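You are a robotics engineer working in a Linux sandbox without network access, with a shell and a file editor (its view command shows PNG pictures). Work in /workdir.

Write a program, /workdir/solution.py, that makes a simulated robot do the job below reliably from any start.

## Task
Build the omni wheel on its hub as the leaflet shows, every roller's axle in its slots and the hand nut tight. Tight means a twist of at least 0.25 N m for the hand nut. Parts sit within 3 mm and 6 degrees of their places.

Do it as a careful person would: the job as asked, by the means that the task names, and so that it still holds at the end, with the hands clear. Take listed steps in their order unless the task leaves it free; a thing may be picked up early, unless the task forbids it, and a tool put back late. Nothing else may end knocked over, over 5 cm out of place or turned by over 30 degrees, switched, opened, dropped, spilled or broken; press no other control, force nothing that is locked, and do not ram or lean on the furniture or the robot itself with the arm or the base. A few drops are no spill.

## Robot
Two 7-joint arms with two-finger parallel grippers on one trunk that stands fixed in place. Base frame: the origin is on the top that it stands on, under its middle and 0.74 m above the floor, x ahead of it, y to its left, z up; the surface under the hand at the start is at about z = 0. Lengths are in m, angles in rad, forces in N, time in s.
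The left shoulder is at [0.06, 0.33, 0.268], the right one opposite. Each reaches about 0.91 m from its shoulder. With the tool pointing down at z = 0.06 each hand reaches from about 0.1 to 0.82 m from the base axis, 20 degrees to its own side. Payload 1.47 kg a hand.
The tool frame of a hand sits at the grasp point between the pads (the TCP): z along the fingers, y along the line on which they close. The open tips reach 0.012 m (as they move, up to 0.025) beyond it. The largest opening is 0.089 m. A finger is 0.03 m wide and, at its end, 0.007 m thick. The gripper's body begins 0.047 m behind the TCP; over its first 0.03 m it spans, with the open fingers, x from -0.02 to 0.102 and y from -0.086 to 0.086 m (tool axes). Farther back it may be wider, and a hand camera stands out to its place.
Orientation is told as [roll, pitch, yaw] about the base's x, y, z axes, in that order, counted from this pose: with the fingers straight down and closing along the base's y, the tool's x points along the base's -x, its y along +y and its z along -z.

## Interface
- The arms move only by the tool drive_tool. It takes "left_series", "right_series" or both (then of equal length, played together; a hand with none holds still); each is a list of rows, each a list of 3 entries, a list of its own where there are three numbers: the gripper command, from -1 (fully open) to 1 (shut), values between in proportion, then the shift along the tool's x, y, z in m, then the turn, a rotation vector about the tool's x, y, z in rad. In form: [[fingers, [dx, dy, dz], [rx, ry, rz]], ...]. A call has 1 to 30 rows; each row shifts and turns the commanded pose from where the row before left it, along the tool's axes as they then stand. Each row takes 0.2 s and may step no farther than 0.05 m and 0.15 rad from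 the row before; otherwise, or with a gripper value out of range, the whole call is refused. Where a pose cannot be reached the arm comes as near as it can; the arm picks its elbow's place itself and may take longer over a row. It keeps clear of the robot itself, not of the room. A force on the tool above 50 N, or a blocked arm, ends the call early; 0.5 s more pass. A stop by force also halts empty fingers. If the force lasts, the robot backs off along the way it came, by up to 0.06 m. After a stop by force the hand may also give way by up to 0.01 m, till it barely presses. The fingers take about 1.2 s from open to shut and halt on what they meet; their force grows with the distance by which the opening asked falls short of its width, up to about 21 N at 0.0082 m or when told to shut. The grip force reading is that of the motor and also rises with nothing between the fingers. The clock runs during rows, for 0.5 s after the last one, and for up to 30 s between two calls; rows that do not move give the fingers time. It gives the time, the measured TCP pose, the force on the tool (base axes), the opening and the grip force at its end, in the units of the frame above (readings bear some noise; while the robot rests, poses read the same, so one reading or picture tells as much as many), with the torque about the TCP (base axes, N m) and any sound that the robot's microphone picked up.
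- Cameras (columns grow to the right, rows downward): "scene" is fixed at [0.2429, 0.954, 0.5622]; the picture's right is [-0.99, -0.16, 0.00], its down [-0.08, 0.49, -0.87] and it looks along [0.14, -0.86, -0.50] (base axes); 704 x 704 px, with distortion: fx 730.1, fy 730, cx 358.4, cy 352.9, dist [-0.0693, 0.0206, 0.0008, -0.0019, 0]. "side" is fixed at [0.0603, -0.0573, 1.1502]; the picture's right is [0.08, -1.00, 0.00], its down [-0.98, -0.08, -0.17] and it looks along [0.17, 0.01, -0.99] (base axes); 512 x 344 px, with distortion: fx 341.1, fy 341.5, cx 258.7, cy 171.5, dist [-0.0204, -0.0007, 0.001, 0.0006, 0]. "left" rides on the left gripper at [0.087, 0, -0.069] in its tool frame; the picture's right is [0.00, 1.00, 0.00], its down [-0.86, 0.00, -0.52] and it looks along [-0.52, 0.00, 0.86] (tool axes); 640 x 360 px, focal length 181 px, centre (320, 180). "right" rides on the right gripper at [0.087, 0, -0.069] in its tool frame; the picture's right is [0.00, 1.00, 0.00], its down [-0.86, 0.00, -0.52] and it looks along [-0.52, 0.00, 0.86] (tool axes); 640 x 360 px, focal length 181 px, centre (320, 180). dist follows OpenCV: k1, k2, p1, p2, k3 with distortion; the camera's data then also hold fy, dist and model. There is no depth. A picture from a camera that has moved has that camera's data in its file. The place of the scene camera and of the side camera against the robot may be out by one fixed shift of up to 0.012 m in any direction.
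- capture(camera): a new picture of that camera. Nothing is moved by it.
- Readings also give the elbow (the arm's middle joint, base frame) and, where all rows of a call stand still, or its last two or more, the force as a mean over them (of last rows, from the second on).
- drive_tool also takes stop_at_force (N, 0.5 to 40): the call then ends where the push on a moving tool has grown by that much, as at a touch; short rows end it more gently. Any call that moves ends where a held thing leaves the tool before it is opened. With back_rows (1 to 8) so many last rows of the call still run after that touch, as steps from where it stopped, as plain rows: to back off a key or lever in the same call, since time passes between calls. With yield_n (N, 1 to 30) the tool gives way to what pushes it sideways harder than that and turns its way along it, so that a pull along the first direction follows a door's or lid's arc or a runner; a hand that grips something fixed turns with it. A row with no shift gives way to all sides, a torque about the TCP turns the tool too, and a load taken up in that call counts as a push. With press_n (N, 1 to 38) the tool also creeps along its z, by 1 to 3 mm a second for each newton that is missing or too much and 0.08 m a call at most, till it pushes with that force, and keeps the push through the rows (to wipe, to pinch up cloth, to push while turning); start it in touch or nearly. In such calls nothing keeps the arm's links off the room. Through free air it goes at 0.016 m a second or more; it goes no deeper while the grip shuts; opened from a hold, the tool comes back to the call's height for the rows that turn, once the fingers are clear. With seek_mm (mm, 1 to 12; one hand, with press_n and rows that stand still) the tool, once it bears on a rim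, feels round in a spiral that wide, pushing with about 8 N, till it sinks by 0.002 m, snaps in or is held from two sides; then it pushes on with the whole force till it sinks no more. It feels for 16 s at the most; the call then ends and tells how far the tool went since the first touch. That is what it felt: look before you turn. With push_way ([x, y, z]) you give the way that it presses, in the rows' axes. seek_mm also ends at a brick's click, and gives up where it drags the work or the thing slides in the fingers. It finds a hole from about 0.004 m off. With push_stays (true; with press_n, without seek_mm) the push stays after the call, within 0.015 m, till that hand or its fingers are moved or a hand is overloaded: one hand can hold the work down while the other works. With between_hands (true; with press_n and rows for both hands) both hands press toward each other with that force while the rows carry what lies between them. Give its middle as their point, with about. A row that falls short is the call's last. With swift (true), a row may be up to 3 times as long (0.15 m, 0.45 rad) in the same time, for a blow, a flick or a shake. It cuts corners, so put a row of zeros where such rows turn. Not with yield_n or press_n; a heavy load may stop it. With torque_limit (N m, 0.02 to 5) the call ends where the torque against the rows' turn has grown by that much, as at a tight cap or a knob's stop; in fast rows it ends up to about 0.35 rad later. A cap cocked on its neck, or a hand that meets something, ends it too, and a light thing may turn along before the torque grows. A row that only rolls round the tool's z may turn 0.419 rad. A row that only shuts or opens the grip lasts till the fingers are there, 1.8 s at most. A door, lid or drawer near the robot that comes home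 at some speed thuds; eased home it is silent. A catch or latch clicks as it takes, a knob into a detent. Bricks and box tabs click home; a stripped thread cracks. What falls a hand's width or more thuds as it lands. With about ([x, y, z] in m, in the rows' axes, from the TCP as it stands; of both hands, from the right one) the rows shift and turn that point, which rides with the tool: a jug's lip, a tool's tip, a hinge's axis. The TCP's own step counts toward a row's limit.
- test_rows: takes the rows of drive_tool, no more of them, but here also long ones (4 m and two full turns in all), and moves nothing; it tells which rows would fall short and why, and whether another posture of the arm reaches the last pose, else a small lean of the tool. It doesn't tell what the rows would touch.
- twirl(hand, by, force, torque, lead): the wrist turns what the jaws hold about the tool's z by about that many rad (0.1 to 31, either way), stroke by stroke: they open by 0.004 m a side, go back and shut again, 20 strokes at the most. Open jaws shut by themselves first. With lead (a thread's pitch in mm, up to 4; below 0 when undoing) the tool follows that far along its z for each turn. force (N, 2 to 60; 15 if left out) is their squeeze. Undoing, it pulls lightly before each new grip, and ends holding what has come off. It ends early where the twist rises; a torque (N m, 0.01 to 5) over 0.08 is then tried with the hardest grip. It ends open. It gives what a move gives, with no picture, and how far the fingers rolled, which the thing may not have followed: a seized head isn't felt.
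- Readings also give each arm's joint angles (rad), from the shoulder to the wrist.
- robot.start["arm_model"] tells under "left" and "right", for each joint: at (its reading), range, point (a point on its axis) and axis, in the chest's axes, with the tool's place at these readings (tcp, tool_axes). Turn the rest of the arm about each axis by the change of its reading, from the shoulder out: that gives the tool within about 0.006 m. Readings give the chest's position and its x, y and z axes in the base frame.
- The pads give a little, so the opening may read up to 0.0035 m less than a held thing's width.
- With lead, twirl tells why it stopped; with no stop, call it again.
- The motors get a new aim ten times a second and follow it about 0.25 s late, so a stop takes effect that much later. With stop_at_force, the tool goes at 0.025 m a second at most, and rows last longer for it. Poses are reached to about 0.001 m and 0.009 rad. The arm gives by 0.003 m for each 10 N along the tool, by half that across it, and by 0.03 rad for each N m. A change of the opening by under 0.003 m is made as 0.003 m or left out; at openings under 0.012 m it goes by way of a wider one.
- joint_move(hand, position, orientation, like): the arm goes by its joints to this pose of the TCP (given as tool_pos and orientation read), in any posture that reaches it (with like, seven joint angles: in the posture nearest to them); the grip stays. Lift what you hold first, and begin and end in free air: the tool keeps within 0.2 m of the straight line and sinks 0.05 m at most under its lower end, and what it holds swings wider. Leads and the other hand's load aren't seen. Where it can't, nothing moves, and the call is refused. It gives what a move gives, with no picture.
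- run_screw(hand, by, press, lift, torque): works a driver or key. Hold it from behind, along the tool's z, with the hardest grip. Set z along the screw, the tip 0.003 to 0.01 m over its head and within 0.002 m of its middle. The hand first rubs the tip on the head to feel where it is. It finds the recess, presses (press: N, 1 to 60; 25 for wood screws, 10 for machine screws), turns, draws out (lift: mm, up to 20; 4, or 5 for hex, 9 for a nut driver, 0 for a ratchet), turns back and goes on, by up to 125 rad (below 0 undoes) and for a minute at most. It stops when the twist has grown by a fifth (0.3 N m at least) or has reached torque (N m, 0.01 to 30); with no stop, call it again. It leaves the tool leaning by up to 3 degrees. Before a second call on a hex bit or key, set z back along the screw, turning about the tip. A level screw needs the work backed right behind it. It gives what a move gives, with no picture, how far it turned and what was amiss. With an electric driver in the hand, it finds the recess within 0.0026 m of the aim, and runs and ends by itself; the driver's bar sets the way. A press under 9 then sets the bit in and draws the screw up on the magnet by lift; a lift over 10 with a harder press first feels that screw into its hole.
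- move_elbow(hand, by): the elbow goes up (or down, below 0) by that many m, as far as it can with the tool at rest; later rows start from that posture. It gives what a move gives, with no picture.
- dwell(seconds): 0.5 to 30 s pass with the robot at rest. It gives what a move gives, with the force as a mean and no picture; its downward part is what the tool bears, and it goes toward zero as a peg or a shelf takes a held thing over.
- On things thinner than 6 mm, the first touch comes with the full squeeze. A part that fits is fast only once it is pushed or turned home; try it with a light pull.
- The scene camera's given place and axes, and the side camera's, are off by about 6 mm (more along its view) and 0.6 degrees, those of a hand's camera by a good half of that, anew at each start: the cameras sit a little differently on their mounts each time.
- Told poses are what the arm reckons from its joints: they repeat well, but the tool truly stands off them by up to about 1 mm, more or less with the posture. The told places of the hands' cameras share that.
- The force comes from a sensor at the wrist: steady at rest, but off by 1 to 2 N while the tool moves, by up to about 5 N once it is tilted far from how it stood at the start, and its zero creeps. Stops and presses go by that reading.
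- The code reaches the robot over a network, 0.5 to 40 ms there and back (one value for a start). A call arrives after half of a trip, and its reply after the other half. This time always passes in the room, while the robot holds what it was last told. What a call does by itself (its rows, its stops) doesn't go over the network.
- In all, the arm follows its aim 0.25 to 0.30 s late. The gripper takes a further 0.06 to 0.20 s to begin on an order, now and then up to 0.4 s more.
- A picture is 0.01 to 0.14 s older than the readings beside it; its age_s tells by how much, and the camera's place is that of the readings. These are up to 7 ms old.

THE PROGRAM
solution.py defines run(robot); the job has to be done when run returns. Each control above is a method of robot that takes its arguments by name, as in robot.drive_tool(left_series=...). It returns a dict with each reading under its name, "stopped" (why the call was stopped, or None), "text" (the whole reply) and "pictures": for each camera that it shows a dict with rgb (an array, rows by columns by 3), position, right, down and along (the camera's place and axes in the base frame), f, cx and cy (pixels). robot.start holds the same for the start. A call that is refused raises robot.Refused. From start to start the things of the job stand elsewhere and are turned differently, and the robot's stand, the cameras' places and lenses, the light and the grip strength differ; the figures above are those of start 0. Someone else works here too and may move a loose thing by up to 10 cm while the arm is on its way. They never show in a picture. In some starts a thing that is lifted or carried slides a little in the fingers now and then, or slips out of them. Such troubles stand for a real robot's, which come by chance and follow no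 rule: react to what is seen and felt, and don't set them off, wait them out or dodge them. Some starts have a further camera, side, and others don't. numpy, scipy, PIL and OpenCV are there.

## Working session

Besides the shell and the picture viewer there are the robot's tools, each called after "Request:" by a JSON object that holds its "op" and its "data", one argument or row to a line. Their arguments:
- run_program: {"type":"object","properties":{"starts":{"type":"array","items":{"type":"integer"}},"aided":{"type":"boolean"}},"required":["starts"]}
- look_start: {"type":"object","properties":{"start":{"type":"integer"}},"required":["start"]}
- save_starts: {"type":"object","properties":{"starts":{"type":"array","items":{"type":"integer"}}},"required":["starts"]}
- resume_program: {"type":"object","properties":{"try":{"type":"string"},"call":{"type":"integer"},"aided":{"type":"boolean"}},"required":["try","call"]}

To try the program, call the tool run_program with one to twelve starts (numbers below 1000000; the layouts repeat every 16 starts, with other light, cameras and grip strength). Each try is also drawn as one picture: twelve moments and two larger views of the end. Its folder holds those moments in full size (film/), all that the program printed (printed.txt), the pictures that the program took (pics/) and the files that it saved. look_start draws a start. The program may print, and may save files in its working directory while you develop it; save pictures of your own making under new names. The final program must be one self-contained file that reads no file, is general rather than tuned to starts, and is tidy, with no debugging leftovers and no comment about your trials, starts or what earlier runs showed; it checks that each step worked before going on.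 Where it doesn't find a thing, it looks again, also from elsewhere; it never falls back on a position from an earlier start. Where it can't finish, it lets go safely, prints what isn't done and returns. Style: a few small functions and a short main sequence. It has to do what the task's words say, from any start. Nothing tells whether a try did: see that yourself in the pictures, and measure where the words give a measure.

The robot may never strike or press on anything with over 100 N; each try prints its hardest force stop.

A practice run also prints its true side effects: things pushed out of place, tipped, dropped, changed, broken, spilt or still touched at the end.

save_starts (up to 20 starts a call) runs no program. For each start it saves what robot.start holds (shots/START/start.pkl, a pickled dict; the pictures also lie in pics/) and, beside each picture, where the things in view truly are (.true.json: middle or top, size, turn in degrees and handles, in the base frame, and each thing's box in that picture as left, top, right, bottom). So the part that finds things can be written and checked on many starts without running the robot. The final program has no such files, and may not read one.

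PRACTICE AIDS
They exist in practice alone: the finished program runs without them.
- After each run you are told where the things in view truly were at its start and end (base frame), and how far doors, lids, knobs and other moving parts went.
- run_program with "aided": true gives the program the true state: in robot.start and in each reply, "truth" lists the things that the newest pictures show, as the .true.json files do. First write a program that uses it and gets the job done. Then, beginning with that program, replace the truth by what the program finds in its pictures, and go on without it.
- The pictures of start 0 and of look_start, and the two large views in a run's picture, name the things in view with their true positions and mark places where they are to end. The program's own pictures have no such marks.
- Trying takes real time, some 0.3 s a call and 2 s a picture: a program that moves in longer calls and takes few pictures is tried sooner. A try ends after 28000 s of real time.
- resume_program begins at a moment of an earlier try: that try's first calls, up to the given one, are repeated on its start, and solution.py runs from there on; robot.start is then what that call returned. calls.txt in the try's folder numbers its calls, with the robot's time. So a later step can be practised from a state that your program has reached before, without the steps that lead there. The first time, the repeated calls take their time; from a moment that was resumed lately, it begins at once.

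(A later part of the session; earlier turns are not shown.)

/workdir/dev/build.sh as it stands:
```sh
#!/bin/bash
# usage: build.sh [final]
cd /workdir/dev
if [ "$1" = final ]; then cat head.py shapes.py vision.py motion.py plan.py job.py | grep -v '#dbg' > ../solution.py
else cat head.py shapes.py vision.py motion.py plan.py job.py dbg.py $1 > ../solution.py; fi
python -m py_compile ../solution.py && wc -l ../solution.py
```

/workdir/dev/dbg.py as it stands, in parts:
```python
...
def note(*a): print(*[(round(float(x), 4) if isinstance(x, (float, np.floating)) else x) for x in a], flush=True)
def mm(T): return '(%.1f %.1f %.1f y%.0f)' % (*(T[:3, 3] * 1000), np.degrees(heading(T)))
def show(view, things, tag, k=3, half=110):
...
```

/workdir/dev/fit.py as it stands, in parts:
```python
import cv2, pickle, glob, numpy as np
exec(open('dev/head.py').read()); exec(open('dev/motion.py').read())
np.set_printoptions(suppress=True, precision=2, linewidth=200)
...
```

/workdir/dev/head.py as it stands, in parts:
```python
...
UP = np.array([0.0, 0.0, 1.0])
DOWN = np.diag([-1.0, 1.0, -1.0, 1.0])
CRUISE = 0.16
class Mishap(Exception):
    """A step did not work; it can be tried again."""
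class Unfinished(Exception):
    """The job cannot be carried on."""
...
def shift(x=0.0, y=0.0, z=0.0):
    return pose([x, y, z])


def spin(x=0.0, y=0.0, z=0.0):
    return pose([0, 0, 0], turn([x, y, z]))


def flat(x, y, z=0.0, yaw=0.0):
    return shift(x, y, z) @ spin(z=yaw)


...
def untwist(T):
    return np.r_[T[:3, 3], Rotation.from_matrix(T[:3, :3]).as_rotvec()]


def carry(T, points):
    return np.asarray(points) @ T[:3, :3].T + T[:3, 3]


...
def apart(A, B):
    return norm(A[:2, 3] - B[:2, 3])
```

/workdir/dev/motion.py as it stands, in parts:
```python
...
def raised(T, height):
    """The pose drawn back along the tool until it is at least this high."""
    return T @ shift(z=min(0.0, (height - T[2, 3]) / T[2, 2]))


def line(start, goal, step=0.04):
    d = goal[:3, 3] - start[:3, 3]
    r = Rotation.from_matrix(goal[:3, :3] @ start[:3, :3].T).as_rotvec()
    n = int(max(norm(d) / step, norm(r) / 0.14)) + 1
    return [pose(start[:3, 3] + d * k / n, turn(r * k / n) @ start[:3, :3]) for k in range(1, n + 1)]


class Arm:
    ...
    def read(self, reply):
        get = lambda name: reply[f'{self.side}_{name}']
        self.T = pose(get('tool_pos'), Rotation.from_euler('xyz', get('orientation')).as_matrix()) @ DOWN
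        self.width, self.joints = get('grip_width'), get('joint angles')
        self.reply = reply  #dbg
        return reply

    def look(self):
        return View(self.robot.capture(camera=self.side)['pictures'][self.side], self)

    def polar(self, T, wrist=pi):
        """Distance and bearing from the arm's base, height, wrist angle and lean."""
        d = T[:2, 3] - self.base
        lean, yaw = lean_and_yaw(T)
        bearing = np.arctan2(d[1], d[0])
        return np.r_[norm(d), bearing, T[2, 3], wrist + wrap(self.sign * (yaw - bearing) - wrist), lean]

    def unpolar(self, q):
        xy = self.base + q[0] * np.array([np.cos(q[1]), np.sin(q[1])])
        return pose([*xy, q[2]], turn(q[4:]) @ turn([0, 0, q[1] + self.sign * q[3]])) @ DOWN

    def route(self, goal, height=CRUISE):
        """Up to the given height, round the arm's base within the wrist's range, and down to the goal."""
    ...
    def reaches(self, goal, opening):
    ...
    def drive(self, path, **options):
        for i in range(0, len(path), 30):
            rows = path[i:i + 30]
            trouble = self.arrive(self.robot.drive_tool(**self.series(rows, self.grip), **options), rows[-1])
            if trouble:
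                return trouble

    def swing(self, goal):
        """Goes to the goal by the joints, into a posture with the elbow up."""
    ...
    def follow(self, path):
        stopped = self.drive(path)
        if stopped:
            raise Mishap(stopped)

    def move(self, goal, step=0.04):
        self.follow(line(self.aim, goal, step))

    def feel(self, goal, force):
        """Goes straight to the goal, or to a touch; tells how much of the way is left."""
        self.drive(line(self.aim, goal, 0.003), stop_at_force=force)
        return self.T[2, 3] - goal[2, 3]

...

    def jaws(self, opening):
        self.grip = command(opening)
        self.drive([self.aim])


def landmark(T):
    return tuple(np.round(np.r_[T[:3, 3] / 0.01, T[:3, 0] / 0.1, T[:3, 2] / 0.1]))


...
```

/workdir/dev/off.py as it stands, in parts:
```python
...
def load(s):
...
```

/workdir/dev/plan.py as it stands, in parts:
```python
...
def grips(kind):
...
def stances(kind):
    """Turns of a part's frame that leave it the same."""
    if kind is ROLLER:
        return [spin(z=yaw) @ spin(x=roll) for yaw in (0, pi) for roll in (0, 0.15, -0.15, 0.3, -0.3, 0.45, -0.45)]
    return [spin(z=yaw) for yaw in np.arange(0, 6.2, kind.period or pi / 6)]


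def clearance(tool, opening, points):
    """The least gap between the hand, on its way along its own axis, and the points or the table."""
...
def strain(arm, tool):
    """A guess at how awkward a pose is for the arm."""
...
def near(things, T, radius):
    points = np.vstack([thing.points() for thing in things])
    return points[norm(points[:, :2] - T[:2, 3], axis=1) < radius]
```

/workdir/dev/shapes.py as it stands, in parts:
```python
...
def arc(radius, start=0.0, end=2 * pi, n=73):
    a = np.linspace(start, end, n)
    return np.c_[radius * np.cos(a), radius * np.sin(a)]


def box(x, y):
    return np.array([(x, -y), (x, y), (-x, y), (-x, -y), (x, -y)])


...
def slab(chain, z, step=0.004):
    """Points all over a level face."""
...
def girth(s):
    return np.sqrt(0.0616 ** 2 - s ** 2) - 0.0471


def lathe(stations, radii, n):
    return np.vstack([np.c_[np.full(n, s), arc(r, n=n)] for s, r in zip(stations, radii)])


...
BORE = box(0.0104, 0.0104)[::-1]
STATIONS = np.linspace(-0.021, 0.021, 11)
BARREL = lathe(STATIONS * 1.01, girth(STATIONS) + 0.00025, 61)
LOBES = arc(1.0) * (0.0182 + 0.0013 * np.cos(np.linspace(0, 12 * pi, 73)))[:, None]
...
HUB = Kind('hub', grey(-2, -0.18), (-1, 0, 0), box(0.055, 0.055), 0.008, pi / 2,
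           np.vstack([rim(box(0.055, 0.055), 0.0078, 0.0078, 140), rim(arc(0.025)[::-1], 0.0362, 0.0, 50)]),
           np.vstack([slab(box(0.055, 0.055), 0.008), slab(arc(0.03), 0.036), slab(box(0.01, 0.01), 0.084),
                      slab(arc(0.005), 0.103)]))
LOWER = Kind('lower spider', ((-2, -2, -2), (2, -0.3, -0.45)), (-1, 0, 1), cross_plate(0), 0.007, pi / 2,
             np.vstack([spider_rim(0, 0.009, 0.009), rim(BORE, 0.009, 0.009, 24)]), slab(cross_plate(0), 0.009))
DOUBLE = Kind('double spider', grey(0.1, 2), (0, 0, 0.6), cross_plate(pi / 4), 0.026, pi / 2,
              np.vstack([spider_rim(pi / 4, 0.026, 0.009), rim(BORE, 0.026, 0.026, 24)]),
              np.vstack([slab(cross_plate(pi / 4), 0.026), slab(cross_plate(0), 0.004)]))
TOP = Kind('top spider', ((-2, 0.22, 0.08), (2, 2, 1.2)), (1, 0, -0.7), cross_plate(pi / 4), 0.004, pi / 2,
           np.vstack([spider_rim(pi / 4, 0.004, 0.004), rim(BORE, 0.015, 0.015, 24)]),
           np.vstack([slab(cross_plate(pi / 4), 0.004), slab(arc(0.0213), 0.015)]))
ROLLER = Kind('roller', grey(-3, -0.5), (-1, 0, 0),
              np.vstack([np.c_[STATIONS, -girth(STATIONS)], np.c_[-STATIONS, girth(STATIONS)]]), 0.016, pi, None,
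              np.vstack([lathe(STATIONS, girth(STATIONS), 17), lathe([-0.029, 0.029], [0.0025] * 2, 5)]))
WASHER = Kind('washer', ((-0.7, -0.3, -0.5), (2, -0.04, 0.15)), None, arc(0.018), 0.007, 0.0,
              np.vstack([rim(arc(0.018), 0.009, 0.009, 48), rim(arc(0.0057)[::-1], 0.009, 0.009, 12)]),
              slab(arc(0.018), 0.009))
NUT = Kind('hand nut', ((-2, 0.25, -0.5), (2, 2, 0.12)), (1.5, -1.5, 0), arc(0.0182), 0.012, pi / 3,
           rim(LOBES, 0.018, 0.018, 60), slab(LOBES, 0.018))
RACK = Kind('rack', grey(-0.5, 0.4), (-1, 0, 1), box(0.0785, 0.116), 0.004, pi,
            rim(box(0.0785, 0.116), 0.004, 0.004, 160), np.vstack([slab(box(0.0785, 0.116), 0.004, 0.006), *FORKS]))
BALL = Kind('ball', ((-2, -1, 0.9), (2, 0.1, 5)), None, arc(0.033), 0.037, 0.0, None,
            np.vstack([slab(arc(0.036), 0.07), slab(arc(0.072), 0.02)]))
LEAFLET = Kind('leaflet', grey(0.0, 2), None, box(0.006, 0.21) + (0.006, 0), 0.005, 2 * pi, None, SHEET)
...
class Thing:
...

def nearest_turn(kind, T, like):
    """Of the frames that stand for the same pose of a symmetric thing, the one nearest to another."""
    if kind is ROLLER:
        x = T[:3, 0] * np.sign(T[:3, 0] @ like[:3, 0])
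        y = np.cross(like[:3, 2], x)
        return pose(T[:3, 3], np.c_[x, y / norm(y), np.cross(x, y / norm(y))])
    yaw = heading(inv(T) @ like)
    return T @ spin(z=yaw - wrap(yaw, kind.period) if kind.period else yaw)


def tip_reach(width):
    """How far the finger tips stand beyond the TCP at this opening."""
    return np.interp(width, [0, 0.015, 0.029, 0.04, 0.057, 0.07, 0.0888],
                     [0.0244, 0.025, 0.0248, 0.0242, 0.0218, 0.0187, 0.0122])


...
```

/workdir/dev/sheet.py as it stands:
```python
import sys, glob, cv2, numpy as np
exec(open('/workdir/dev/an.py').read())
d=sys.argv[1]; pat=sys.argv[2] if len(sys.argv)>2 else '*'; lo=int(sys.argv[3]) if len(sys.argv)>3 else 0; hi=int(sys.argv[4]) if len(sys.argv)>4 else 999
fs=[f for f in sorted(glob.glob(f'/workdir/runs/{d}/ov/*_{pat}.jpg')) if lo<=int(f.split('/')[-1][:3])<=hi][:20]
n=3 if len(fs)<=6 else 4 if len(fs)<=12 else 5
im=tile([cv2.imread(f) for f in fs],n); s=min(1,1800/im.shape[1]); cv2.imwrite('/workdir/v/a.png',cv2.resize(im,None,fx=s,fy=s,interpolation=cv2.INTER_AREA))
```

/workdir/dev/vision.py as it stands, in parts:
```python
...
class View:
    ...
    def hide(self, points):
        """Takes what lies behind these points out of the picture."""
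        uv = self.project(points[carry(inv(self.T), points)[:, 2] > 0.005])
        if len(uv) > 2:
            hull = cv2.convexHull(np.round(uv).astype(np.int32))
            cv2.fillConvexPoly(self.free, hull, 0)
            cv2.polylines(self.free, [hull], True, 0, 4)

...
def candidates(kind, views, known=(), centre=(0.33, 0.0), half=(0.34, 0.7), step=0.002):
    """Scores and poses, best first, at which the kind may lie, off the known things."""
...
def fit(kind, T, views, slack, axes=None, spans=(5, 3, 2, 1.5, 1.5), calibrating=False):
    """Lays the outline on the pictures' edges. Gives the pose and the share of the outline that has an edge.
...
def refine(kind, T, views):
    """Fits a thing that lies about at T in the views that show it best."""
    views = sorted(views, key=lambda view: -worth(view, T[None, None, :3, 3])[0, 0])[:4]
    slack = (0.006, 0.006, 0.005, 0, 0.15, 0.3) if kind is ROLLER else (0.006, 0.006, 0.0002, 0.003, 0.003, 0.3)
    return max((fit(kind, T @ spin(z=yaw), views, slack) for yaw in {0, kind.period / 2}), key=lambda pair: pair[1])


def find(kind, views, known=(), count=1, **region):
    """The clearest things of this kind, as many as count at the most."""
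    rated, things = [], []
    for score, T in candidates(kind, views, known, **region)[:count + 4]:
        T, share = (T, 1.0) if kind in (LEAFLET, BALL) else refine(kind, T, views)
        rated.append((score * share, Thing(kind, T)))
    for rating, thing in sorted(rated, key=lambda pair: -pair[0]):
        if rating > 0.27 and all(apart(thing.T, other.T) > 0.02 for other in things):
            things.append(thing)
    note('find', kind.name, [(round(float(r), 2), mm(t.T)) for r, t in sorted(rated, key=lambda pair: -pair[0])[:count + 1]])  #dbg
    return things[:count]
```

```bash
cd /workdir; cp dev/job.py dev/job_old.py; python - <<'EOF'
s=open('dev/shapes.py').read()
s=s.replace("BARREL = lathe(STATIONS * 1.01, girth(STATIONS) + 0.00025, 61)","BARREL = lathe(STATIONS, girth(STATIONS) + 0.0003, 61)").replace("STATIONS = np.linspace(-0.021, 0.021, 11)","STATIONS = np.linspace(-0.0214, 0.0214, 11)")
s=s[:s.index("def nearest_turn")]+s[s.index("def tip_reach"):]
s=s.replace("SHEET = ","POST = np.vstack([slab(box(0.01, 0.01), 0.084), slab(arc(0.005), 0.103)])\nSHEET = ")
s=s.replace("""np.vstack([slab(box(0.055, 0.055), 0.008), slab(arc(0.03), 0.036), slab(box(0.01, 0.01), 0.084),
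                      slab(arc(0.005), 0.103)]))""","np.vstack([slab(box(0.055, 0.055), 0.008), slab(arc(0.03), 0.036), POST]))")
open('dev/shapes.py','w').write(s)
v=open('dev/vision.py').read()
v=v.replace("""    slack = (0.006, 0.006, 0.005, 0, 0.15, 0.3) if kind is ROLLER else (0.006, 0.006, 0.0002, 0.003, 0.003, 0.3)
    return max((fit(kind, T @ spin(z=yaw), views, slack) for yaw in {0, kind.period / 2}), key=lambda pair: pair[1])
""","""    if kind is ROLLER:
        return fit(kind, T, views, (0.006, 0.006, 0.005, 0, 0.15, 0.3))
    level, askew = (fit(kind, T, views, (0.006, 0.006, z, 20 * z, 20 * z, 0.3)) for z in (0, 0.005))
    return askew if askew[1] > level[1] + 0.15 else level
""")
v=v.replace("""        T, share = (T, 1.0) if kind in (LEAFLET, BALL) else refine(kind, T, views)
""","""        fits = [refine(kind, T @ spin(z=yaw), views) for yaw in {0, kind.period / 2} if kind not in (LEAFLET, BALL)]
        T, share = max(fits, key=lambda pair: pair[1], default=(T, 1.0))
""")
open('dev/vision.py','w').write(v)
h=open('dev/head.py').read()
h=h.replace('''    return norm(A[:2, 3] - B[:2, 3])
''','''    return norm(A[:2, 3] - B[:2, 3])


def askew(A, B):
    return norm(untwist(inv(A) @ B)[3:])
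''')
open('dev/head.py','w').write(h)
v=open('dev/vision.py').read().replace("level, askew = ","level, free = ").replace("return askew if askew[1] >","return free if free[1] >"); open('dev/vision.py','w').write(v)
m=open('dev/motion.py').read()
old=m[m.index("    def feel("):m.index("    def jaws(")]
new='''    def feel(self, goal, force=4):
        """Goes straight to the goal, or to a touch; tells how far above the goal it ends."""
        trouble = self.drive(line(self.aim, goal, 0.003), stop_at_force=force)
        if trouble and 'force' not in trouble:
            raise Mishap(trouble)
        return self.T[2, 3] - goal[2, 3]

    def seek(self):
        """Feels round for the way down and presses the held part home."""
        self.drive([self.aim] * 2, press_n=5, seek_mm=3, push_way=(-UP @ self.aim[:3, :3]).tolist())
        self.aim = self.T

    def settle(self, goal):
        """Approaches the goal afresh till the arm's play leaves the tool right over it."""
        for _ in range(5):
            self.follow(line(self.aim, shift(0.002, 0.002, 0.003) @ goal) + [goal])
            if apart(self.T, goal) < 0.0005:
                break

'''
m=m.replace(old,new); open('dev/motion.py','w').write(m)
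EOF
cat > dev/job.py <<'EOF'

# ---------------------------------------------------------------- the job

ORDER = [LOWER] + 4 * [ROLLER] + [DOUBLE] + 4 * [ROLLER] + [TOP, WASHER, NUT]
STACK = {LOWER: 0.0362, DOUBLE: 0.0452, TOP: 0.0712, WASHER: 0.0862, NUT: 0.0952}    # heights of their undersides
DECKS = {LOWER: (0.0, 0.009), DOUBLE: (pi / 4, 0.026)}                               # windows' turn, top face
STUD_TOP = 0.103


class Bench:
    """The two arms and what is known of the things on the table."""

    def __init__(self, robot):
        self.robot = robot
        self.arms = [Arm(robot, 'left'), Arm(robot, 'right')]
        self.active = self.arms[0]
        self.load, self.held = None, None       # the part in the active hand, and its pose in the tool's frame
        self.fixed, self.loose, self.built = [], [], []

    def things(self, but=None):
        return [thing for thing in self.fixed + self.loose + self.built if thing is not but]

    def use(self, arm):
        """Sends the other arm home."""
        for other in self.arms:
            if other is not arm and apart(other.aim, other.home) > 0.001:
                self.active = other
                self.travel(other.home)
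        self.active = arm or self.active

    def travel(self, goal):
        """Takes the hand over the things to the goal: along a level path with a load, else by the joints."""
        arm = self.active
        sheet = np.vstack([thing.points() for thing in self.fixed if thing.kind is LEAFLET] or [np.zeros((0, 3))])
        for height in (CRUISE, 0.2, 0.25, 0.3):
            path = arm.route(goal, height)
            if min(clearance(T, 0.1, sheet) for T in path if T[2, 3] > height - 0.001) > 0.02:
                break
        if self.load or apart(arm.aim, goal) + 0.1 * askew(arm.aim, goal) < 0.1:
            return arm.follow(path)
        arm.move(raised(arm.aim, height + 0.03))
        arm.swing(raised(goal, height + 0.03))
        arm.move(goal)

    # ------------------------------------------------------------ finding the things

    def overview(self, arm, places):
        self.use(arm)
        arm.jaws(0.0888)
        views = []
        for x, y, yaw in places:
            self.travel(flat(x, y * arm.sign, 0.24, yaw * arm.sign) @ DOWN)
            views.append(arm.look())
        return views

    def calibrate(self):
        """Finds the hub, and from pictures round it where each camera truly sits and where each arm meets the hub."""
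        views, hubs = [], []
        for place in ((0.3, 0.1, pi), (0.3, -0.1, 2.4), (0.4, 0.3, pi)):
            views += self.overview(self.arms[0], [place])
            hubs = [T for score, T in candidates(HUB, views) if score > 0.6]
            if hubs:
                break
        else:
            raise Unfinished('the hub was not found')
        for arm in self.arms:
            self.use(arm)
            views = []
            for wrist, height in ((4.0, 0.15), (5.4, 0.19), (2.4, 0.19), (0.9, 0.15)):
                q = arm.polar(shift(z=height) @ hubs[0] @ DOWN)
                self.travel(arm.unpolar(np.r_[max(q[0], 0.23), q[1:3], wrist, q[4:]]) @ shift(-0.02))
                views.append(arm.look())
            arm.hub, share = fit(HUB, hubs[0], views, (0.01, 0.01, 0, 0, 0, 0.1), spans=(8, 6, 4, 3, 2, 1.5, 1.5),
                                 calibrating=True)
            note('calib', arm.side, mm(arm.hub), untwist(arm.mount) * 1000, share)  #dbg
            if share < 0.5:
                raise Unfinished('the hub was not seen well enough')
            hubs = [arm.hub]
        self.fixed = [Thing(HUB, hubs[0])]

    def survey(self, turned=0.0):
        """Looks over the whole table and lists what lies on it."""
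        places = [(0.2, 0.1, 2.6), (0.45, 0.1, pi), (0.45, 0.45, pi), (0.22, 0.52, 3.6)]
        arms = sorted(self.arms, key=lambda arm: arm is not self.active)
        views = [view for arm in arms for view in self.overview(arm, np.add(places, (0, 0, turned)))]
        for kind in (LEAFLET, RACK, BALL):
            if all(thing.kind is not kind for thing in self.fixed):
                self.fixed += find(kind, views, self.fixed)
        self.loose = self.astray()
        for kind in (LOWER, DOUBLE, TOP, ROLLER, NUT, WASHER):
            count = ORDER.count(kind) - sum(thing.kind is kind for thing in self.built + self.loose)
            if count:
                self.loose += find(kind, views, self.masks(kind), count)

    def astray(self):
        """Loose parts that lie on the wheel."""
        return [thing for thing in self.loose if thing.T[2, 3] > 0.035 and apart(thing.T, self.fixed[0].T) < 0.06]

    def masks(self, kind, but=None):
        """The things that could be mistaken for this kind."""
        alike = (HUB, LEAFLET, DOUBLE, RACK) if kind is WASHER else (HUB, LEAFLET, kind)
        return [thing for thing in self.fixed + self.loose if thing.kind in alike and thing is not but] + self.built

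    def spot_again(self, thing, views):
        """Brings a loose thing's pose up to date from close views; tells whether it still lies as planned."""
        planned = thing.T
        thing.T, share = refine(thing.kind, planned, views)
        note('again', mm(thing.T), untwist(inv(planned) @ thing.T) * 1000, share)  #dbg
        if share < 0.4:
            show(views[-1], [(thing.kind, thing.T)], 'lost')  #dbg
            found = find(thing.kind, views[-1:], self.masks(thing.kind, thing), centre=planned[:2, 3], half=(0.15, 0.15))
            if not found:
                raise Mishap('it is not where it was')
            thing.T = found[0].T
        return share >= 0.4 and apart(thing.T, planned) < 0.008 and askew(thing.T, planned) < 0.2

    def in_hand(self, grip, view):
        """Checks that the part is still held as it was taken, and allows for a slide."""
        arm, taken = self.active, self.active.T @ self.held
        T, share = fit(self.load.kind, taken, [view], (0.002, 0, 0.003, 0.03, 0.05, 0.02), arm.T, (7, 5, 3, 2, 1.5))
        note('in hand', (inv(arm.T) @ T - self.held)[:3, 3] * 1000, untwist(inv(arm.T) @ T @ inv(self.held))[3:] * 1000, round(share, 2), arm.width)  #dbg
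        show(view, [(self.load.kind, T)], 'held')  #dbg
        if abs(arm.width - grip.width) > 0.004 or share < 0.25 or askew(T, taken) > 0.15:
            raise Mishap('it has shifted in the fingers')
        if norm((T - taken)[:3, 3]) > 0.0025 or askew(T, taken) > 0.05:
            self.held = inv(arm.T) @ T

    def hide_wheel(self, view):
        """Takes the post and the rollers that stand before the last spider out of a view."""
        spider = self.spider()
        post = carry(self.active.hub, POST)
        view.hide(np.vstack([post, np.c_[post[:, :2], np.full(len(post), spider.points()[:, 2].max())]]))
        for roller in self.built[self.built.index(spider) + 1:]:
            view.hide(roller.points())

    # ------------------------------------------------------------ planning a move

    def spider(self):
        return [thing for thing in self.built if thing.kind in DECKS][-1]

    def seats(self, kind, arm):
        """Poses, with their costs, in which a part of this kind goes on next."""
        if kind is not ROLLER:
            return [(0.0, arm.hub @ shift(z=STACK[kind]) @ stance) for stance in stances(kind)]
        spider = self.spider()
        phase, deck = DECKS[spider.kind]
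        windows = [spider.T @ spin(z=phase + k * pi / 2) @ shift(0.0471, 0, deck - 0.003) for k in range(4)]
        return [(cost, window @ spin(z=way)) for window in windows for cost, way in ((0.0, pi / 2), (1.5, -pi / 2))
                if all(norm((window - thing.T)[:3, 3]) > 0.01 for thing in self.built)]

    def spots(self, thing):
        """Poses, with their costs, in which a part can be laid aside for either arm."""
        points = np.vstack([other.points()[::3, :2] for other in self.things(thing)])
        size = norm(thing.kind.solid[:, :2], axis=1).max()
        places = []
        for xy in np.mgrid[0.16:0.52:0.02, -0.3:0.3:0.02].reshape(2, -1).T:
            room = norm(points - xy, axis=1).min() - size
            if room > 0.015:
                reach = max(abs(norm(xy - arm.base) - 0.42) for arm in self.arms)
                places.append((30 * max(0, 0.04 - room) + 10 * max(0.1, reach) + norm(xy - thing.T[:2, 3]), *xy))
        return [(cost, flat(x, y, 0.0145 * (thing.kind is ROLLER), yaw))
                for cost, x, y in sorted(places)[:6] for yaw in np.arange(6) * pi / 3]

    def target(self, thing, hand, width, targets):
        """The easiest of the targets that the active hand reaches, and at which it has room."""
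        arm = self.active
        rated = [(cost + strain(arm, T @ hand), T) for cost, T in targets]
        for cost, T in sorted(rated, key=lambda pair: pair[0]):
            tool = shift(z=0.01) @ T @ hand
            if (cost < 7 and clearance(tool, width + 0.007, near(self.things(thing), T, 0.16)) > 0.001
                    and arm.reaches(tool, width)):
                return T

    def choose(self, things, needed):
        """The easiest way to take one of these things to its seat, if it is needed, or else to a free spot."""
        kind, options = things[0].kind, []
        ways, turns = list(grips(kind)), stances(kind)
        for arm, grip in product(self.arms, ways):
            seats = self.seats(kind, arm) if grip.square and needed else []
            onward = min((cost + strain(arm, T @ grip.hand) for cost, T in seats), default=99)
            for thing, stance in product(things, turns):
                cost = grip.cost + strain(arm, thing.T @ stance @ grip.hand) + 0.5 * (arm is not self.active)
                cost += 20 * min(apart(thing.T, arm.hub), 0.12)
                options += [(cost + onward, arm, thing, stance, grip, seats), (cost + 5, arm, thing, stance, grip, [])]
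        around = {thing: near(self.things(thing), thing.T, 0.16) for thing in things}
        for cost, arm, thing, stance, grip, seats in sorted(options, key=lambda option: option[0]):
            tool = thing.T @ stance @ grip.hand
            if cost < 20 and clearance(tool, grip.opening, around[thing]) > 0.002:
                self.use(arm)
                if arm.reaches(tool, grip.opening):
                    target = self.target(thing, grip.hand, grip.width, seats or self.spots(thing))
                    if target is not None:
                        thing.T = thing.T @ stance
                        note('PLAN', kind.name, arm.side, round(cost, 1), mm(thing.T), untwist(inv(DOWN) @ grip.hand).round(2), round(grip.width, 3), round(grip.opening, 3), 'seat' if seats else 'spot', mm(target), arm.polar(tool).round(2), arm.polar(target @ grip.hand).round(2), arm.reply['time'])  #dbg
                        return thing, grip, target, bool(seats)
        raise Mishap('there is no way to take it')

    # ------------------------------------------------------------ handling

    def fetch(self, thing, grip):
        """Picks the thing up, unless it turns out to lie otherwise than planned."""
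        arm = self.active
        arm.jaws(grip.opening)
        overhead = raised(thing.T @ grip.hand, CRUISE + 0.03)
        lookout = overhead @ shift(-0.06)
        roomy = strain(arm, lookout) < 1 and clearance(lookout, 0.1, near(self.fixed, lookout, 0.2)) > 0.02
        arm.verdicts[landmark(thing.T @ grip.hand)], key = False, landmark(thing.T @ grip.hand)
        self.travel(lookout if roomy else overhead)
        views = [arm.look()]
        if self.spot_again(thing, views):
            self.travel(thing.T @ grip.hand @ shift(z=-0.04))
            views.append(arm.look())
        if len(views) < 2 or not self.spot_again(thing, views):
            del arm.verdicts[key]
            return False
        tool = thing.T @ grip.hand
        arm.settle(tool @ shift(z=-0.03))
        if arm.feel(tool, 5) > 0.002:
            raise Mishap('the fingers met something')
        self.load, self.held = thing, inv(arm.T) @ thing.T
        self.held[1, 3] = inv(grip.hand)[1, 3]
        arm.jaws(0.0)
        note('grasp', grip.width, arm.width, mm(arm.T), (arm.T - tool)[:3, 3] * 1000)  #dbg
        if arm.width < 0.02 or grip.square and abs(arm.width - grip.width) > 0.004:
            self.let_go(grip.opening)
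            raise Mishap('the fingers missed it')
        del arm.verdicts[key]
        arm.move(shift(z=0.03) @ arm.aim, 0.015)
        return True

    def let_go(self, opening=0.0):
        arm = self.active
        arm.jaws(max(opening, arm.width + 0.007))
        self.load, self.held = None, None
        arm.move(arm.aim @ shift(z=-0.03), 0.015)

    def lay_aside(self, spot):
        tool = spot @ inv(self.held)
        self.travel(shift(z=0.03) @ tool)
        self.active.feel(shift(z=-0.004) @ tool)
        self.load.T = spot
        self.let_go()

    def seat_roller(self, grip, seat):
        """Lowers the roller by its axle's ends into the window till the fingers touch, and lets it into the slots."""
        arm, spider, roller = self.active, self.spider(), self.load
        self.travel(shift(z=0.027) @ seat @ inv(self.held))
        view = arm.look()
        self.in_hand(grip, view)
        self.hide_wheel(view)
        view.hide(carry(arm.T @ self.held, ROLLER.solid))
        T, share = fit(spider.kind, spider.T, [view], (0.001, 0.001, 0, 0, 0, 0.03))
        note('spider', untwist(inv(spider.T) @ T) * 1000, share)  #dbg
        show(view, [(spider.kind, T)], 'spider')  #dbg
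        seat = T @ inv(spider.T) @ seat
        tool = seat @ inv(self.held)
        tool[2, 3] = spider.points()[:, 2].max() + tip_reach(grip.width)
        arm.settle(shift(z=0.018) @ tool)
        left = arm.feel(tool, 3)
        note('lowered', left * 1000, untwist(inv(tool) @ arm.T) * 1000)  #dbg
        if left > 0.003:
            raise Mishap('it does not enter its window')
        self.let_go()
        view = arm.look()
        self.hide_wheel(view)
        roller.T, share = fit(ROLLER, seat, [view], (0.002, 0, 0.004, 0, 0.1, 0))
        ends = carry(inv(seat) @ roller.T, [(-0.029, 0, 0), (0.029, 0, 0)])[:, 2]
        note('check', ends * 1000, untwist(inv(seat) @ roller.T) * 1000, share)  #dbg
        show(view, [(ROLLER, roller.T)], 'check')  #dbg
        if share < 0.25 or max(abs(ends)) > 0.003:
            raise Mishap('its axle is not in the slots')
        roller.T = seat

    def thread_on(self, grip, seat):
        """Brings a part with a bore down the post; the nut only onto the stud's end."""
        arm, part = self.active, self.load
        rise = STUD_TOP + 0.006 - seat[2, 3]
        for _ in range(3):
            self.travel(shift(z=rise) @ seat @ inv(self.held)) if _ == 0 else arm.move(shift(z=rise) @ seat @ inv(self.held), 0.01)
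            self.in_hand(grip, arm.look())
            tool = seat @ inv(self.held)
            arm.settle(shift(z=rise) @ tool)
            left = arm.feel(shift(z=-0.003) @ tool) - 0.003
            note('lowered', left * 1000, untwist(inv(tool) @ arm.T) * 1000)  #dbg
            if part.kind is NUT:
                self.tighten(tool)
                break
            if left > 0.0015:
                arm.seek()
                note('sought', untwist(inv(tool) @ arm.T) * 1000)  #dbg
            if arm.T[2, 3] - tool[2, 3] < 0.0025:
                break
        else:
            raise Mishap('it does not go down the post')
        part.T = seat
        self.let_go()
        show(arm.look(), [(part.kind, seat)], 'check')  #dbg

    def tighten(self, tool):
        arm = self.active
        for _ in range(5):
            reply = arm.read(self.robot.twirl(hand=arm.side, by=20, force=15, torque=0.4, lead=1.5))
            note('twirl', reply['stopped'], [f'{k}={reply[k]}' for k in reply if ' ' in k and not k.startswith(('left_', 'right_', 'chest')) and 'allow' not in k], untwist(inv(tool) @ arm.T) * 1000, arm.width, reply['time'])  #dbg
            arm.aim = arm.T
            if reply['stopped']:
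                break

    def recover(self, turned):
        """Sets down whatever is still held and takes stock anew."""
        arm = self.active
        if self.load and arm.width > 0.02:
            spot = self.target(self.load, inv(self.held), arm.width, self.spots(self.load))
            if spot is not None:
                self.lay_aside(spot)
        if self.load:
            self.let_go()
        self.survey(turned)

    def advance(self, kind):
        """Makes one move toward fitting a part of this kind; tells whether the part is on."""
        things = self.astray() or [thing for thing in self.loose if thing.kind is kind]
        if not things:
            raise Mishap('it was not found')
        thing, grip, target, final = self.choose(things, things[0].kind is kind)
        if not self.fetch(thing, grip):
            return False
        if not final:
            self.lay_aside(target)
            return False
        (self.seat_roller if kind is ROLLER else self.thread_on)(grip, target)
        self.loose.remove(thing)
        self.built.append(thing)
        return True

    def install(self, kind):
        troubled = False
        for attempt in range(12):
            try:
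                if troubled:
                    self.recover(0.7 * (attempt % 3 - 1))
                troubled = False
                if self.advance(kind):
                    return
            except Mishap as mishap:
                print(f'{kind.name}: {mishap}')
                troubled = True
        raise Unfinished(f'the {kind.name} could not be fitted')


def run(robot):
    bench = Bench(robot)
    try:
        bench.use(None)
        bench.calibrate()
        bench.survey()
        for kind in ORDER:
            bench.install(kind)
        print('The wheel is built.')
    except (Unfinished, Mishap) as reason:
        print(f'Not finished: {reason}. Left to fit:', ', '.join(kind.name for kind in ORDER[len(bench.built):]))
    bench.use(None)
EOF
cat >> dev/dbg.py <<'EOF'
_run = run
def run(robot):
    import sys, io, contextlib
    class Tee(io.StringIO):
        def write(self, s): open('log.txt', 'a').write(s); return super().write(s)
    out = Tee()
    try:
        with contextlib.redirect_stdout(out): _run(robot)
    finally:
        for l in out.getvalue().splitlines():
            if l.split(' ')[0] not in ('test', 'find', 'again', 'grasp', 'in', 'spider', 'lowered', 'sought', 'check', 'PLAN', 'calib', 'stopped', 'twirl'): print(l[:150])
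EOF
dev/build.sh
```

```text
1002 ../solution.py
```

Request:
{"op": "run_program", "data": {
  "starts": [0,10]
}}

```text
start 0: the program ran to its end; ended at 566 s after 498 calls; force stops 0; side effects: none; picture: runs/017_start0/film.png
truly, at the start (base frame, m): lower spider middle [0.248, 0.155, 0.005], turned -129.0 degrees; double spider middle [0.493, 0.187, 0.013], turned -102.0 degrees; top spider middle [0.447, 0.426, 0.008], turned 20.0 degrees; wheel roller middle [0.368, -0.371, 0.014], turned 8.0 degrees; wheel roller middle [0.56, -0.302, 0.014], turned -79.0 degrees; wheel roller middle [0.156, -0.087, 0.014], turned -47.0 degrees; wheel roller middle [0.22, 0.012, 0.014], turned -13.0 degrees; wheel roller middle [0.267, -0.105, 0.014], turned 104.0 degrees; wheel roller middle [0.496, -0.132, 0.014], turned 104.0 degrees; wheel roller middle [0.129, -0.211, 0.014], turned -94.0 degrees; wheel roller middle [0.484, -0.055, 0.014], turned -101.0 degrees; thick washer middle [0.442, 0.036, 0.005], turned 97.0 degrees; hand nut middle [0.573, -0.225, 0.009], turned 71.0 degrees; wheel leaflet middle [0.687, 0.069, 0.133], turned -91.0 degrees; wheel hub middle [0.295, 0.0, 0.062], turned -90.0 degrees
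truly, at the end (base frame, m): lower spider middle [0.295, 0.0, 0.041], turned 180.0 degrees; double spider middle [0.493, 0.187, 0.013], turned -102.0 degrees; top spider middle [0.447, 0.426, 0.008], turned 20.0 degrees; wheel roller middle [0.368, -0.371, 0.014], turned 8.0 degrees; wheel roller middle [0.56, -0.302, 0.014], turned -79.0 degrees; wheel roller middle [0.156, -0.087, 0.014], turned -47.0 degrees; wheel roller middle [0.295, 0.047, 0.042], turned -90.0 degrees; wheel roller middle [0.342, 0.0, 0.042], turned 180.0 degrees; wheel roller middle [0.496, -0.132, 0.014], turned 104.0 degrees; wheel roller middle [0.129, -0.211, 0.014], turned -94.0 degrees; wheel roller middle [0.484, -0.055, 0.014], turned -101.0 degrees; thick washer middle [0.442, 0.036, 0.005], turned 97.0 degrees; hand nut middle [0.573, -0.225, 0.009], turned 71.0 degrees; tennis ball middle [0.27, 0.31, 0.037], turned 88.0 degrees; small green dish middle [0.27, 0.31, 0.01], turned -92.0 degrees
roller: the fingers missed it
roller: its axle is not in the slots
roller: its axle is not in the slots
roller: it is not where it was
roller: it is not where it was
roller: it is not where it was
Not finished: the roller could not be fitted. Left to fit: roller, roller, roller, double spider, roller, roller, roller, roller, top spider, washer,

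start 10: the program ran to its end; ended at 643 s after 513 calls; force stops 0; side effects: wh roller0 is still touched; picture: runs/017_start10/film.png
truly, at the start (base frame, m): lower spider middle [0.192, 0.171, 0.005], turned -100.0 degrees; double spider middle [0.443, 0.123, 0.013], turned -103.0 degrees; top spider middle [0.412, 0.411, 0.008], turned 161.0 degrees; wheel roller middle [0.231, -0.056, 0.014], turned 99.0 degrees; wheel roller middle [0.17, 0.012, 0.014], turned -58.0 degrees; wheel roller middle [0.408, -0.4, 0.014], turned -82.0 degrees; wheel roller middle [0.314, -0.353, 0.014], turned -150.0 degrees; wheel roller middle [0.218, -0.128, 0.014], turned 77.0 degrees; wheel roller middle [0.444, 0.0, 0.014], turned -92.0 degrees; wheel roller middle [0.544, -0.181, 0.014], turned 153.0 degrees; wheel roller middle [0.145, -0.193, 0.014], turned 29.0 degrees; thick washer middle [0.314, 0.131, 0.005], turned -84.0 degrees; hand nut middle [0.52, -0.017, 0.009], turned 36.0 degrees; wheel hub middle [0.295, 0.05, 0.062], turned -90.0 degrees; wheel leaflet middle [0.696, 0.049, 0.133], turned -89.0 degrees
truly, at the end (base frame, m): lower spider middle [0.295, 0.05, 0.041], turned -1.0 degrees; double spider middle [0.443, 0.123, 0.013], turned -103.0 degrees; top spider middle [0.412, 0.411, 0.008], turned 161.0 degrees; wheel roller middle [0.28, -0.58, 0.261], turned -149.0 degrees; wheel roller middle [0.17, 0.012, 0.014], turned -58.0 degrees; wheel roller middle [0.295, 0.097, 0.042], turned 89.0 degrees; wheel roller middle [0.314, -0.353, 0.014], turned -150.0 degrees; wheel roller middle [0.248, 0.051, 0.042], turned 179.0 degrees; wheel roller middle [0.342, 0.05, 0.042], turned -1.0 degrees; wheel roller middle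 [0.544, -0.181, 0.014], turned 153.0 degrees; wheel roller middle [0.145, -0.193, 0.014], turned 29.0 degrees; thick washer middle [0.314, 0.131, 0.005], turned -84.0 degrees; hand nut middle [0.52, -0.017, 0.009], turned 36.0 degrees; tennis ball middle [0.225, 0.404, 0.037], turned 58.0 degrees; small green dish middle [0.225, 0.404, 0.01], turned -122.0 degrees
swing refused (131.9 181.4 190.0 y-9) [ 0.52  1.43  0.19  4.74 -0.    0.    0.  ]
lower spider: right hand out of reach, approached as far as the arm can
roller: its axle is not in the slots
roller: it does not enter its window
roller: its axle is not in the slots
roller: its axle is not in the slots
roller: it has shifted in the fingers
Not finished: the roller could not be fitted. Left to fit: roller, roller, double spider, roller, roller, roller, roller, top spider, washer, hand nut
```

```bash
cd /workdir
cat > dev/lg <<'EOF'
#!/bin/bash
grep -v '^test\|^find\|force on the tool changed' /workdir/runs/$1/log.txt | sed 's/  */ /g; s/\[ /[/g' | cut -c1-${4:-150} | sed -n ${2:-1},${3:-999}p
EOF
chmod +x dev/lg; dev/lg 017_start0 1 60; python dev/sheet.py 017_start0 '*' 1 30
```

```text
calib left (294.3 -0.1 0.0 y0) [-0.64 3.39 -1.05 -5.81 -5.31 -2.92] 0.8456
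calib right (295.3 0.1 0.0 y0) [0.51 1.08 3.39 -3.96 -4.12 -6.45] 0.8498
PLAN lower spider left 2.4 (247.1 153.3 0.0 y51) [0. 0. -0.02 0. 0. 0. ] 0.058 0.072 seat (294.3 -0.1 36.2 y0) [0.26 -0.76 0.02 1.65 0. 0. -0. ] [0.4 
again (246.5 153.6 0.0 y51) [-0.16 0.57 -0. 0. 0. -4.26] 0.8933
again (247.2 154.6 0.0 y51) [1.23 0.1 0. 0. 0. 4.67] 0.7883
grasp 0.058 0.058 (247.4 154.6 23.4 y-128) [0.18 0.01 0.34]
in hand [-0.44 -0. 0.28] [6.3 11.57 0.94] 0.73 0.058
lowered -0.4 [-0.57 0.14 0.4 1. -2. -0.29]
PLAN roller left 1.6 (220.3 11.3 15.1 y-103) [0. 0. -0.02 0. 0. -1.57] 0.058 0.072 seat (341.4 0.2 42.2 y90) [0.36 -1.11 0.03 0.87 0.05 -0.01 0. ] [0.
again (219.2 11.7 16.9 y-102) [-0.17 -1.12 1.82 -0.18 -49.37 26.65] 1.0
again (219.5 11.9 14.3 y-103) [-0.29 0.23 -2.61 -0.04 -128.48 -22.28] 0.7477
grasp 0.058 0.0515 (221.1 14.9 34.1 y167) [1.2 1.04 4.4 ]
roller: the fingers missed it
PLAN roller right 1.5 (220.4 9.9 15.4 y-103) [0. 0. -0.02 0. 0. -1.57] 0.058 0.072 seat (341.4 0.2 42.2 y90) [0.38 1.13 0.03 1.37 0.01 -0. 0. ] [0.43 
again (221.0 10.9 14.4 y-102) [-1.18 0.35 -1.02 0.2 -11.45 22.07] 0.9979
again (220.9 10.9 14.6 y-102) [0.03 -0.06 0.23 -0.04 -1.95 1.17] 0.8131
grasp 0.058 0.058 (220.7 10.6 30.8 y168) [-0.22 -0.39 0.62]
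in hand [1.22 0. -0.79] [9.37 -1.68 15.72] 0.69 0.058
spider [0.56 -0.1 -0. 0. -0. -5.1 ] 0.7176
lowered -0.0615 [0.22 0.66 0.06 -0.78 -0.27 -0.62]
check [-0.24 3.47] [0.33 -0. 1.61 -0. -64.05 0. ] 0.493
roller: its axle is not in the slots
PLAN roller left 6.6 (342.0 0.2 43.8 y90) [0. 0. -0.02 0. 0. 0. ] 0.029 0.043 spot (160.0 20.0 14.5 y0) [0.44 -0.85 0.06 2.44 0.06 0.45 -0. ] [0.33 -1
again (343.5 -2.3 49.3 y91) [-2.17 1.09 5.71 -1.39 -22.95 29.02] 0.5291
again (344.5 -2.7 50.0 y91) [-0.25 -0.58 1.13 -0.46 7.01 -10.87] 0.4399
grasp 0.029 0.028 (352.3 -4.5 66.5 y-89) [-0.38 -0.48 -0.41]
PLAN roller left 2.2 (267.3 -105.7 16.8 y14) [0. 0. -0.02 0. 0. -1.57] 0.058 0.072 seat (341.4 0.2 42.2 y90) [0.48 -1.13 0.03 2.95 -0. 0.01 0. ] [0.43
again (266.5 -105.6 17.4 y14) [-0.73 0.31 0.61 -0.01 -1.56 0.8 ] 1.0
again (266.6 -105.4 16.2 y15) [0.16 0.11 -1.17 -0.01 -1.4 3.88] 0.96
grasp 0.058 0.058 (266.9 -104.9 31.7 y-75) [0.23 0.52 -0.1 ]
in hand [0.49 -0. 0.52] [-21.34 -2.32 -27.09] 0.68 0.058
spider [-0.56 0.06 -0. -0. -0. -13.38] 0.732
lowered -0.3615 [0.05 -0.08 0.36 -0.72 -1.28 1.23]
check [1.71 2.34] [0.75 -0. 2.03 -0. -10.88 0. ] 0.4114
PLAN roller left 2.4 (160.0 20.0 14.5 y0) [0. 0. -0.02 0. 0. -1.57] 0.058 0.072 seat (294.0 47.0 42.2 y-180) [0.33 -1.26 0.03 2.83 0. -0. 0. ] [0.37 -
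again (159.4 16.5 17.8 y-2) [-0.6 -3.46 3.28 -0.01 9.41 -39.7 ] 1.0
again (159.9 16.6 17.3 y-2) [0.5 0.08 -0.47 -0.01 -10.25 6.69] 0.8735
grasp 0.058 0.058 (159.6 16.6 33.2 y-92) [-0.28 -0.01 0.33]
in hand [-0.76 0. 0.86] [-9.29 6.63 6.02] 0.62 0.058
spider [1.08 -1.21 0. -0. -0. -9.39] 0.742
lowered 0.6385 [-0.26 -0.34 -0.64 -0.16 2.18 -3.06]
check [1.68 4.43] [0.85 -0. 3.05 0. -47.42 0. ] 0.3128
roller: its axle is not in the slots
PLAN roller right 6.6 (294.7 45.8 45.3 y180) [0. 0. -0.02 0. 0. 0. ] 0.029 0.043 spot (160.0 20.0 14.5 y0) [0.45 1.02 0.06 4.15 -0.45 0.05 0. ] [0.36 
again (295.7 49.0 51.5 y175) [-0.72 -0.17 7.12 0.77 -135.48 -34.41] 0.4712
again (296.4 48.7 49.6 y-174) [-1.02 -0.63 -1.75 5.28 162.19 144.48] 0.3734
roller: it is not where it was
PLAN roller left 6.4 (296.4 48.7 49.6 y-174) [0. 0. -0.02 0. 0. 0. ] 0.029 0.043 spot (160.0 20.0 14.5 y0) [0.36 -0.86 0.07 4.12 -0.3 0.04 0. ] [0.33 
again (302.0 57.1 74.8 y-174) [-4.65 -0.01 26.79 -4.51 -101.89 27.44] 0.6232
PLAN roller left 1.4 (302.0 57.1 74.8 y-174) [0. 0. -0.02 0. 0. -1.57] 0.058 0.072 seat (294.0 47.0 42.2 y-180) [0.37 -0.84 0.09 5.66 -0.01 0.18 0. ] 
again (301.6 53.2 76.1 y-166) [1.06 3.81 1.19 -3.67 -196.41 122.56] 0.4759
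PLAN roller left 1.6 (301.6 53.2 76.1 y-166) [0. 0. -0.02 0. 0. -1.57] 0.058 0.072 seat (294.0 47.0 42.2 y-180) [0.37 -0.84 0.09 5.78 -0.04 0.37 0. ] 
again (300.0 49.0 68.1 y-179) [-0.55 4.16 -8.22 21.13 81.23 -202.7 ] 0.6491
PLAN roller left 1.4 (300.0 49.0 68.1 y-179) [0. 0. -0.02 0. 0. -1.57] 0.058 0.072 seat (294.0 47.0 42.2 y-180) [0.37 -0.85 0.08 5.6 -0.05 0.29 0. ] [
again (299.7 49.4 69.8 y-179) [0.74 -0.38 1.59 -2.46 83.77 -9.69] 0.7223
again (301.2 49.6 71.0 y-179) [-1.18 -0.12 1.43 3.72 249.05 -10.13] 0.3088
roller: it is not where it was
PLAN roller right 1.1 (301.2 49.6 71.0 y-179) [0. 0. -0.02 0. 0. -1.57] 0.058 0.072 seat (294.0 47.0 42.2 y-180) [0.45 1.01 0.09 2.56 -0.04 -0.05 0. ]
again (296.7 49.9 71.8 y178) [4.41 -0.35 1.04 0.58 -70.6 -44.22] 0.6906
again (296.8 50.0 72.1 y178) [-0.02 -0.02 0.34 -0.01 2.54 -2.35] 0.3655
```

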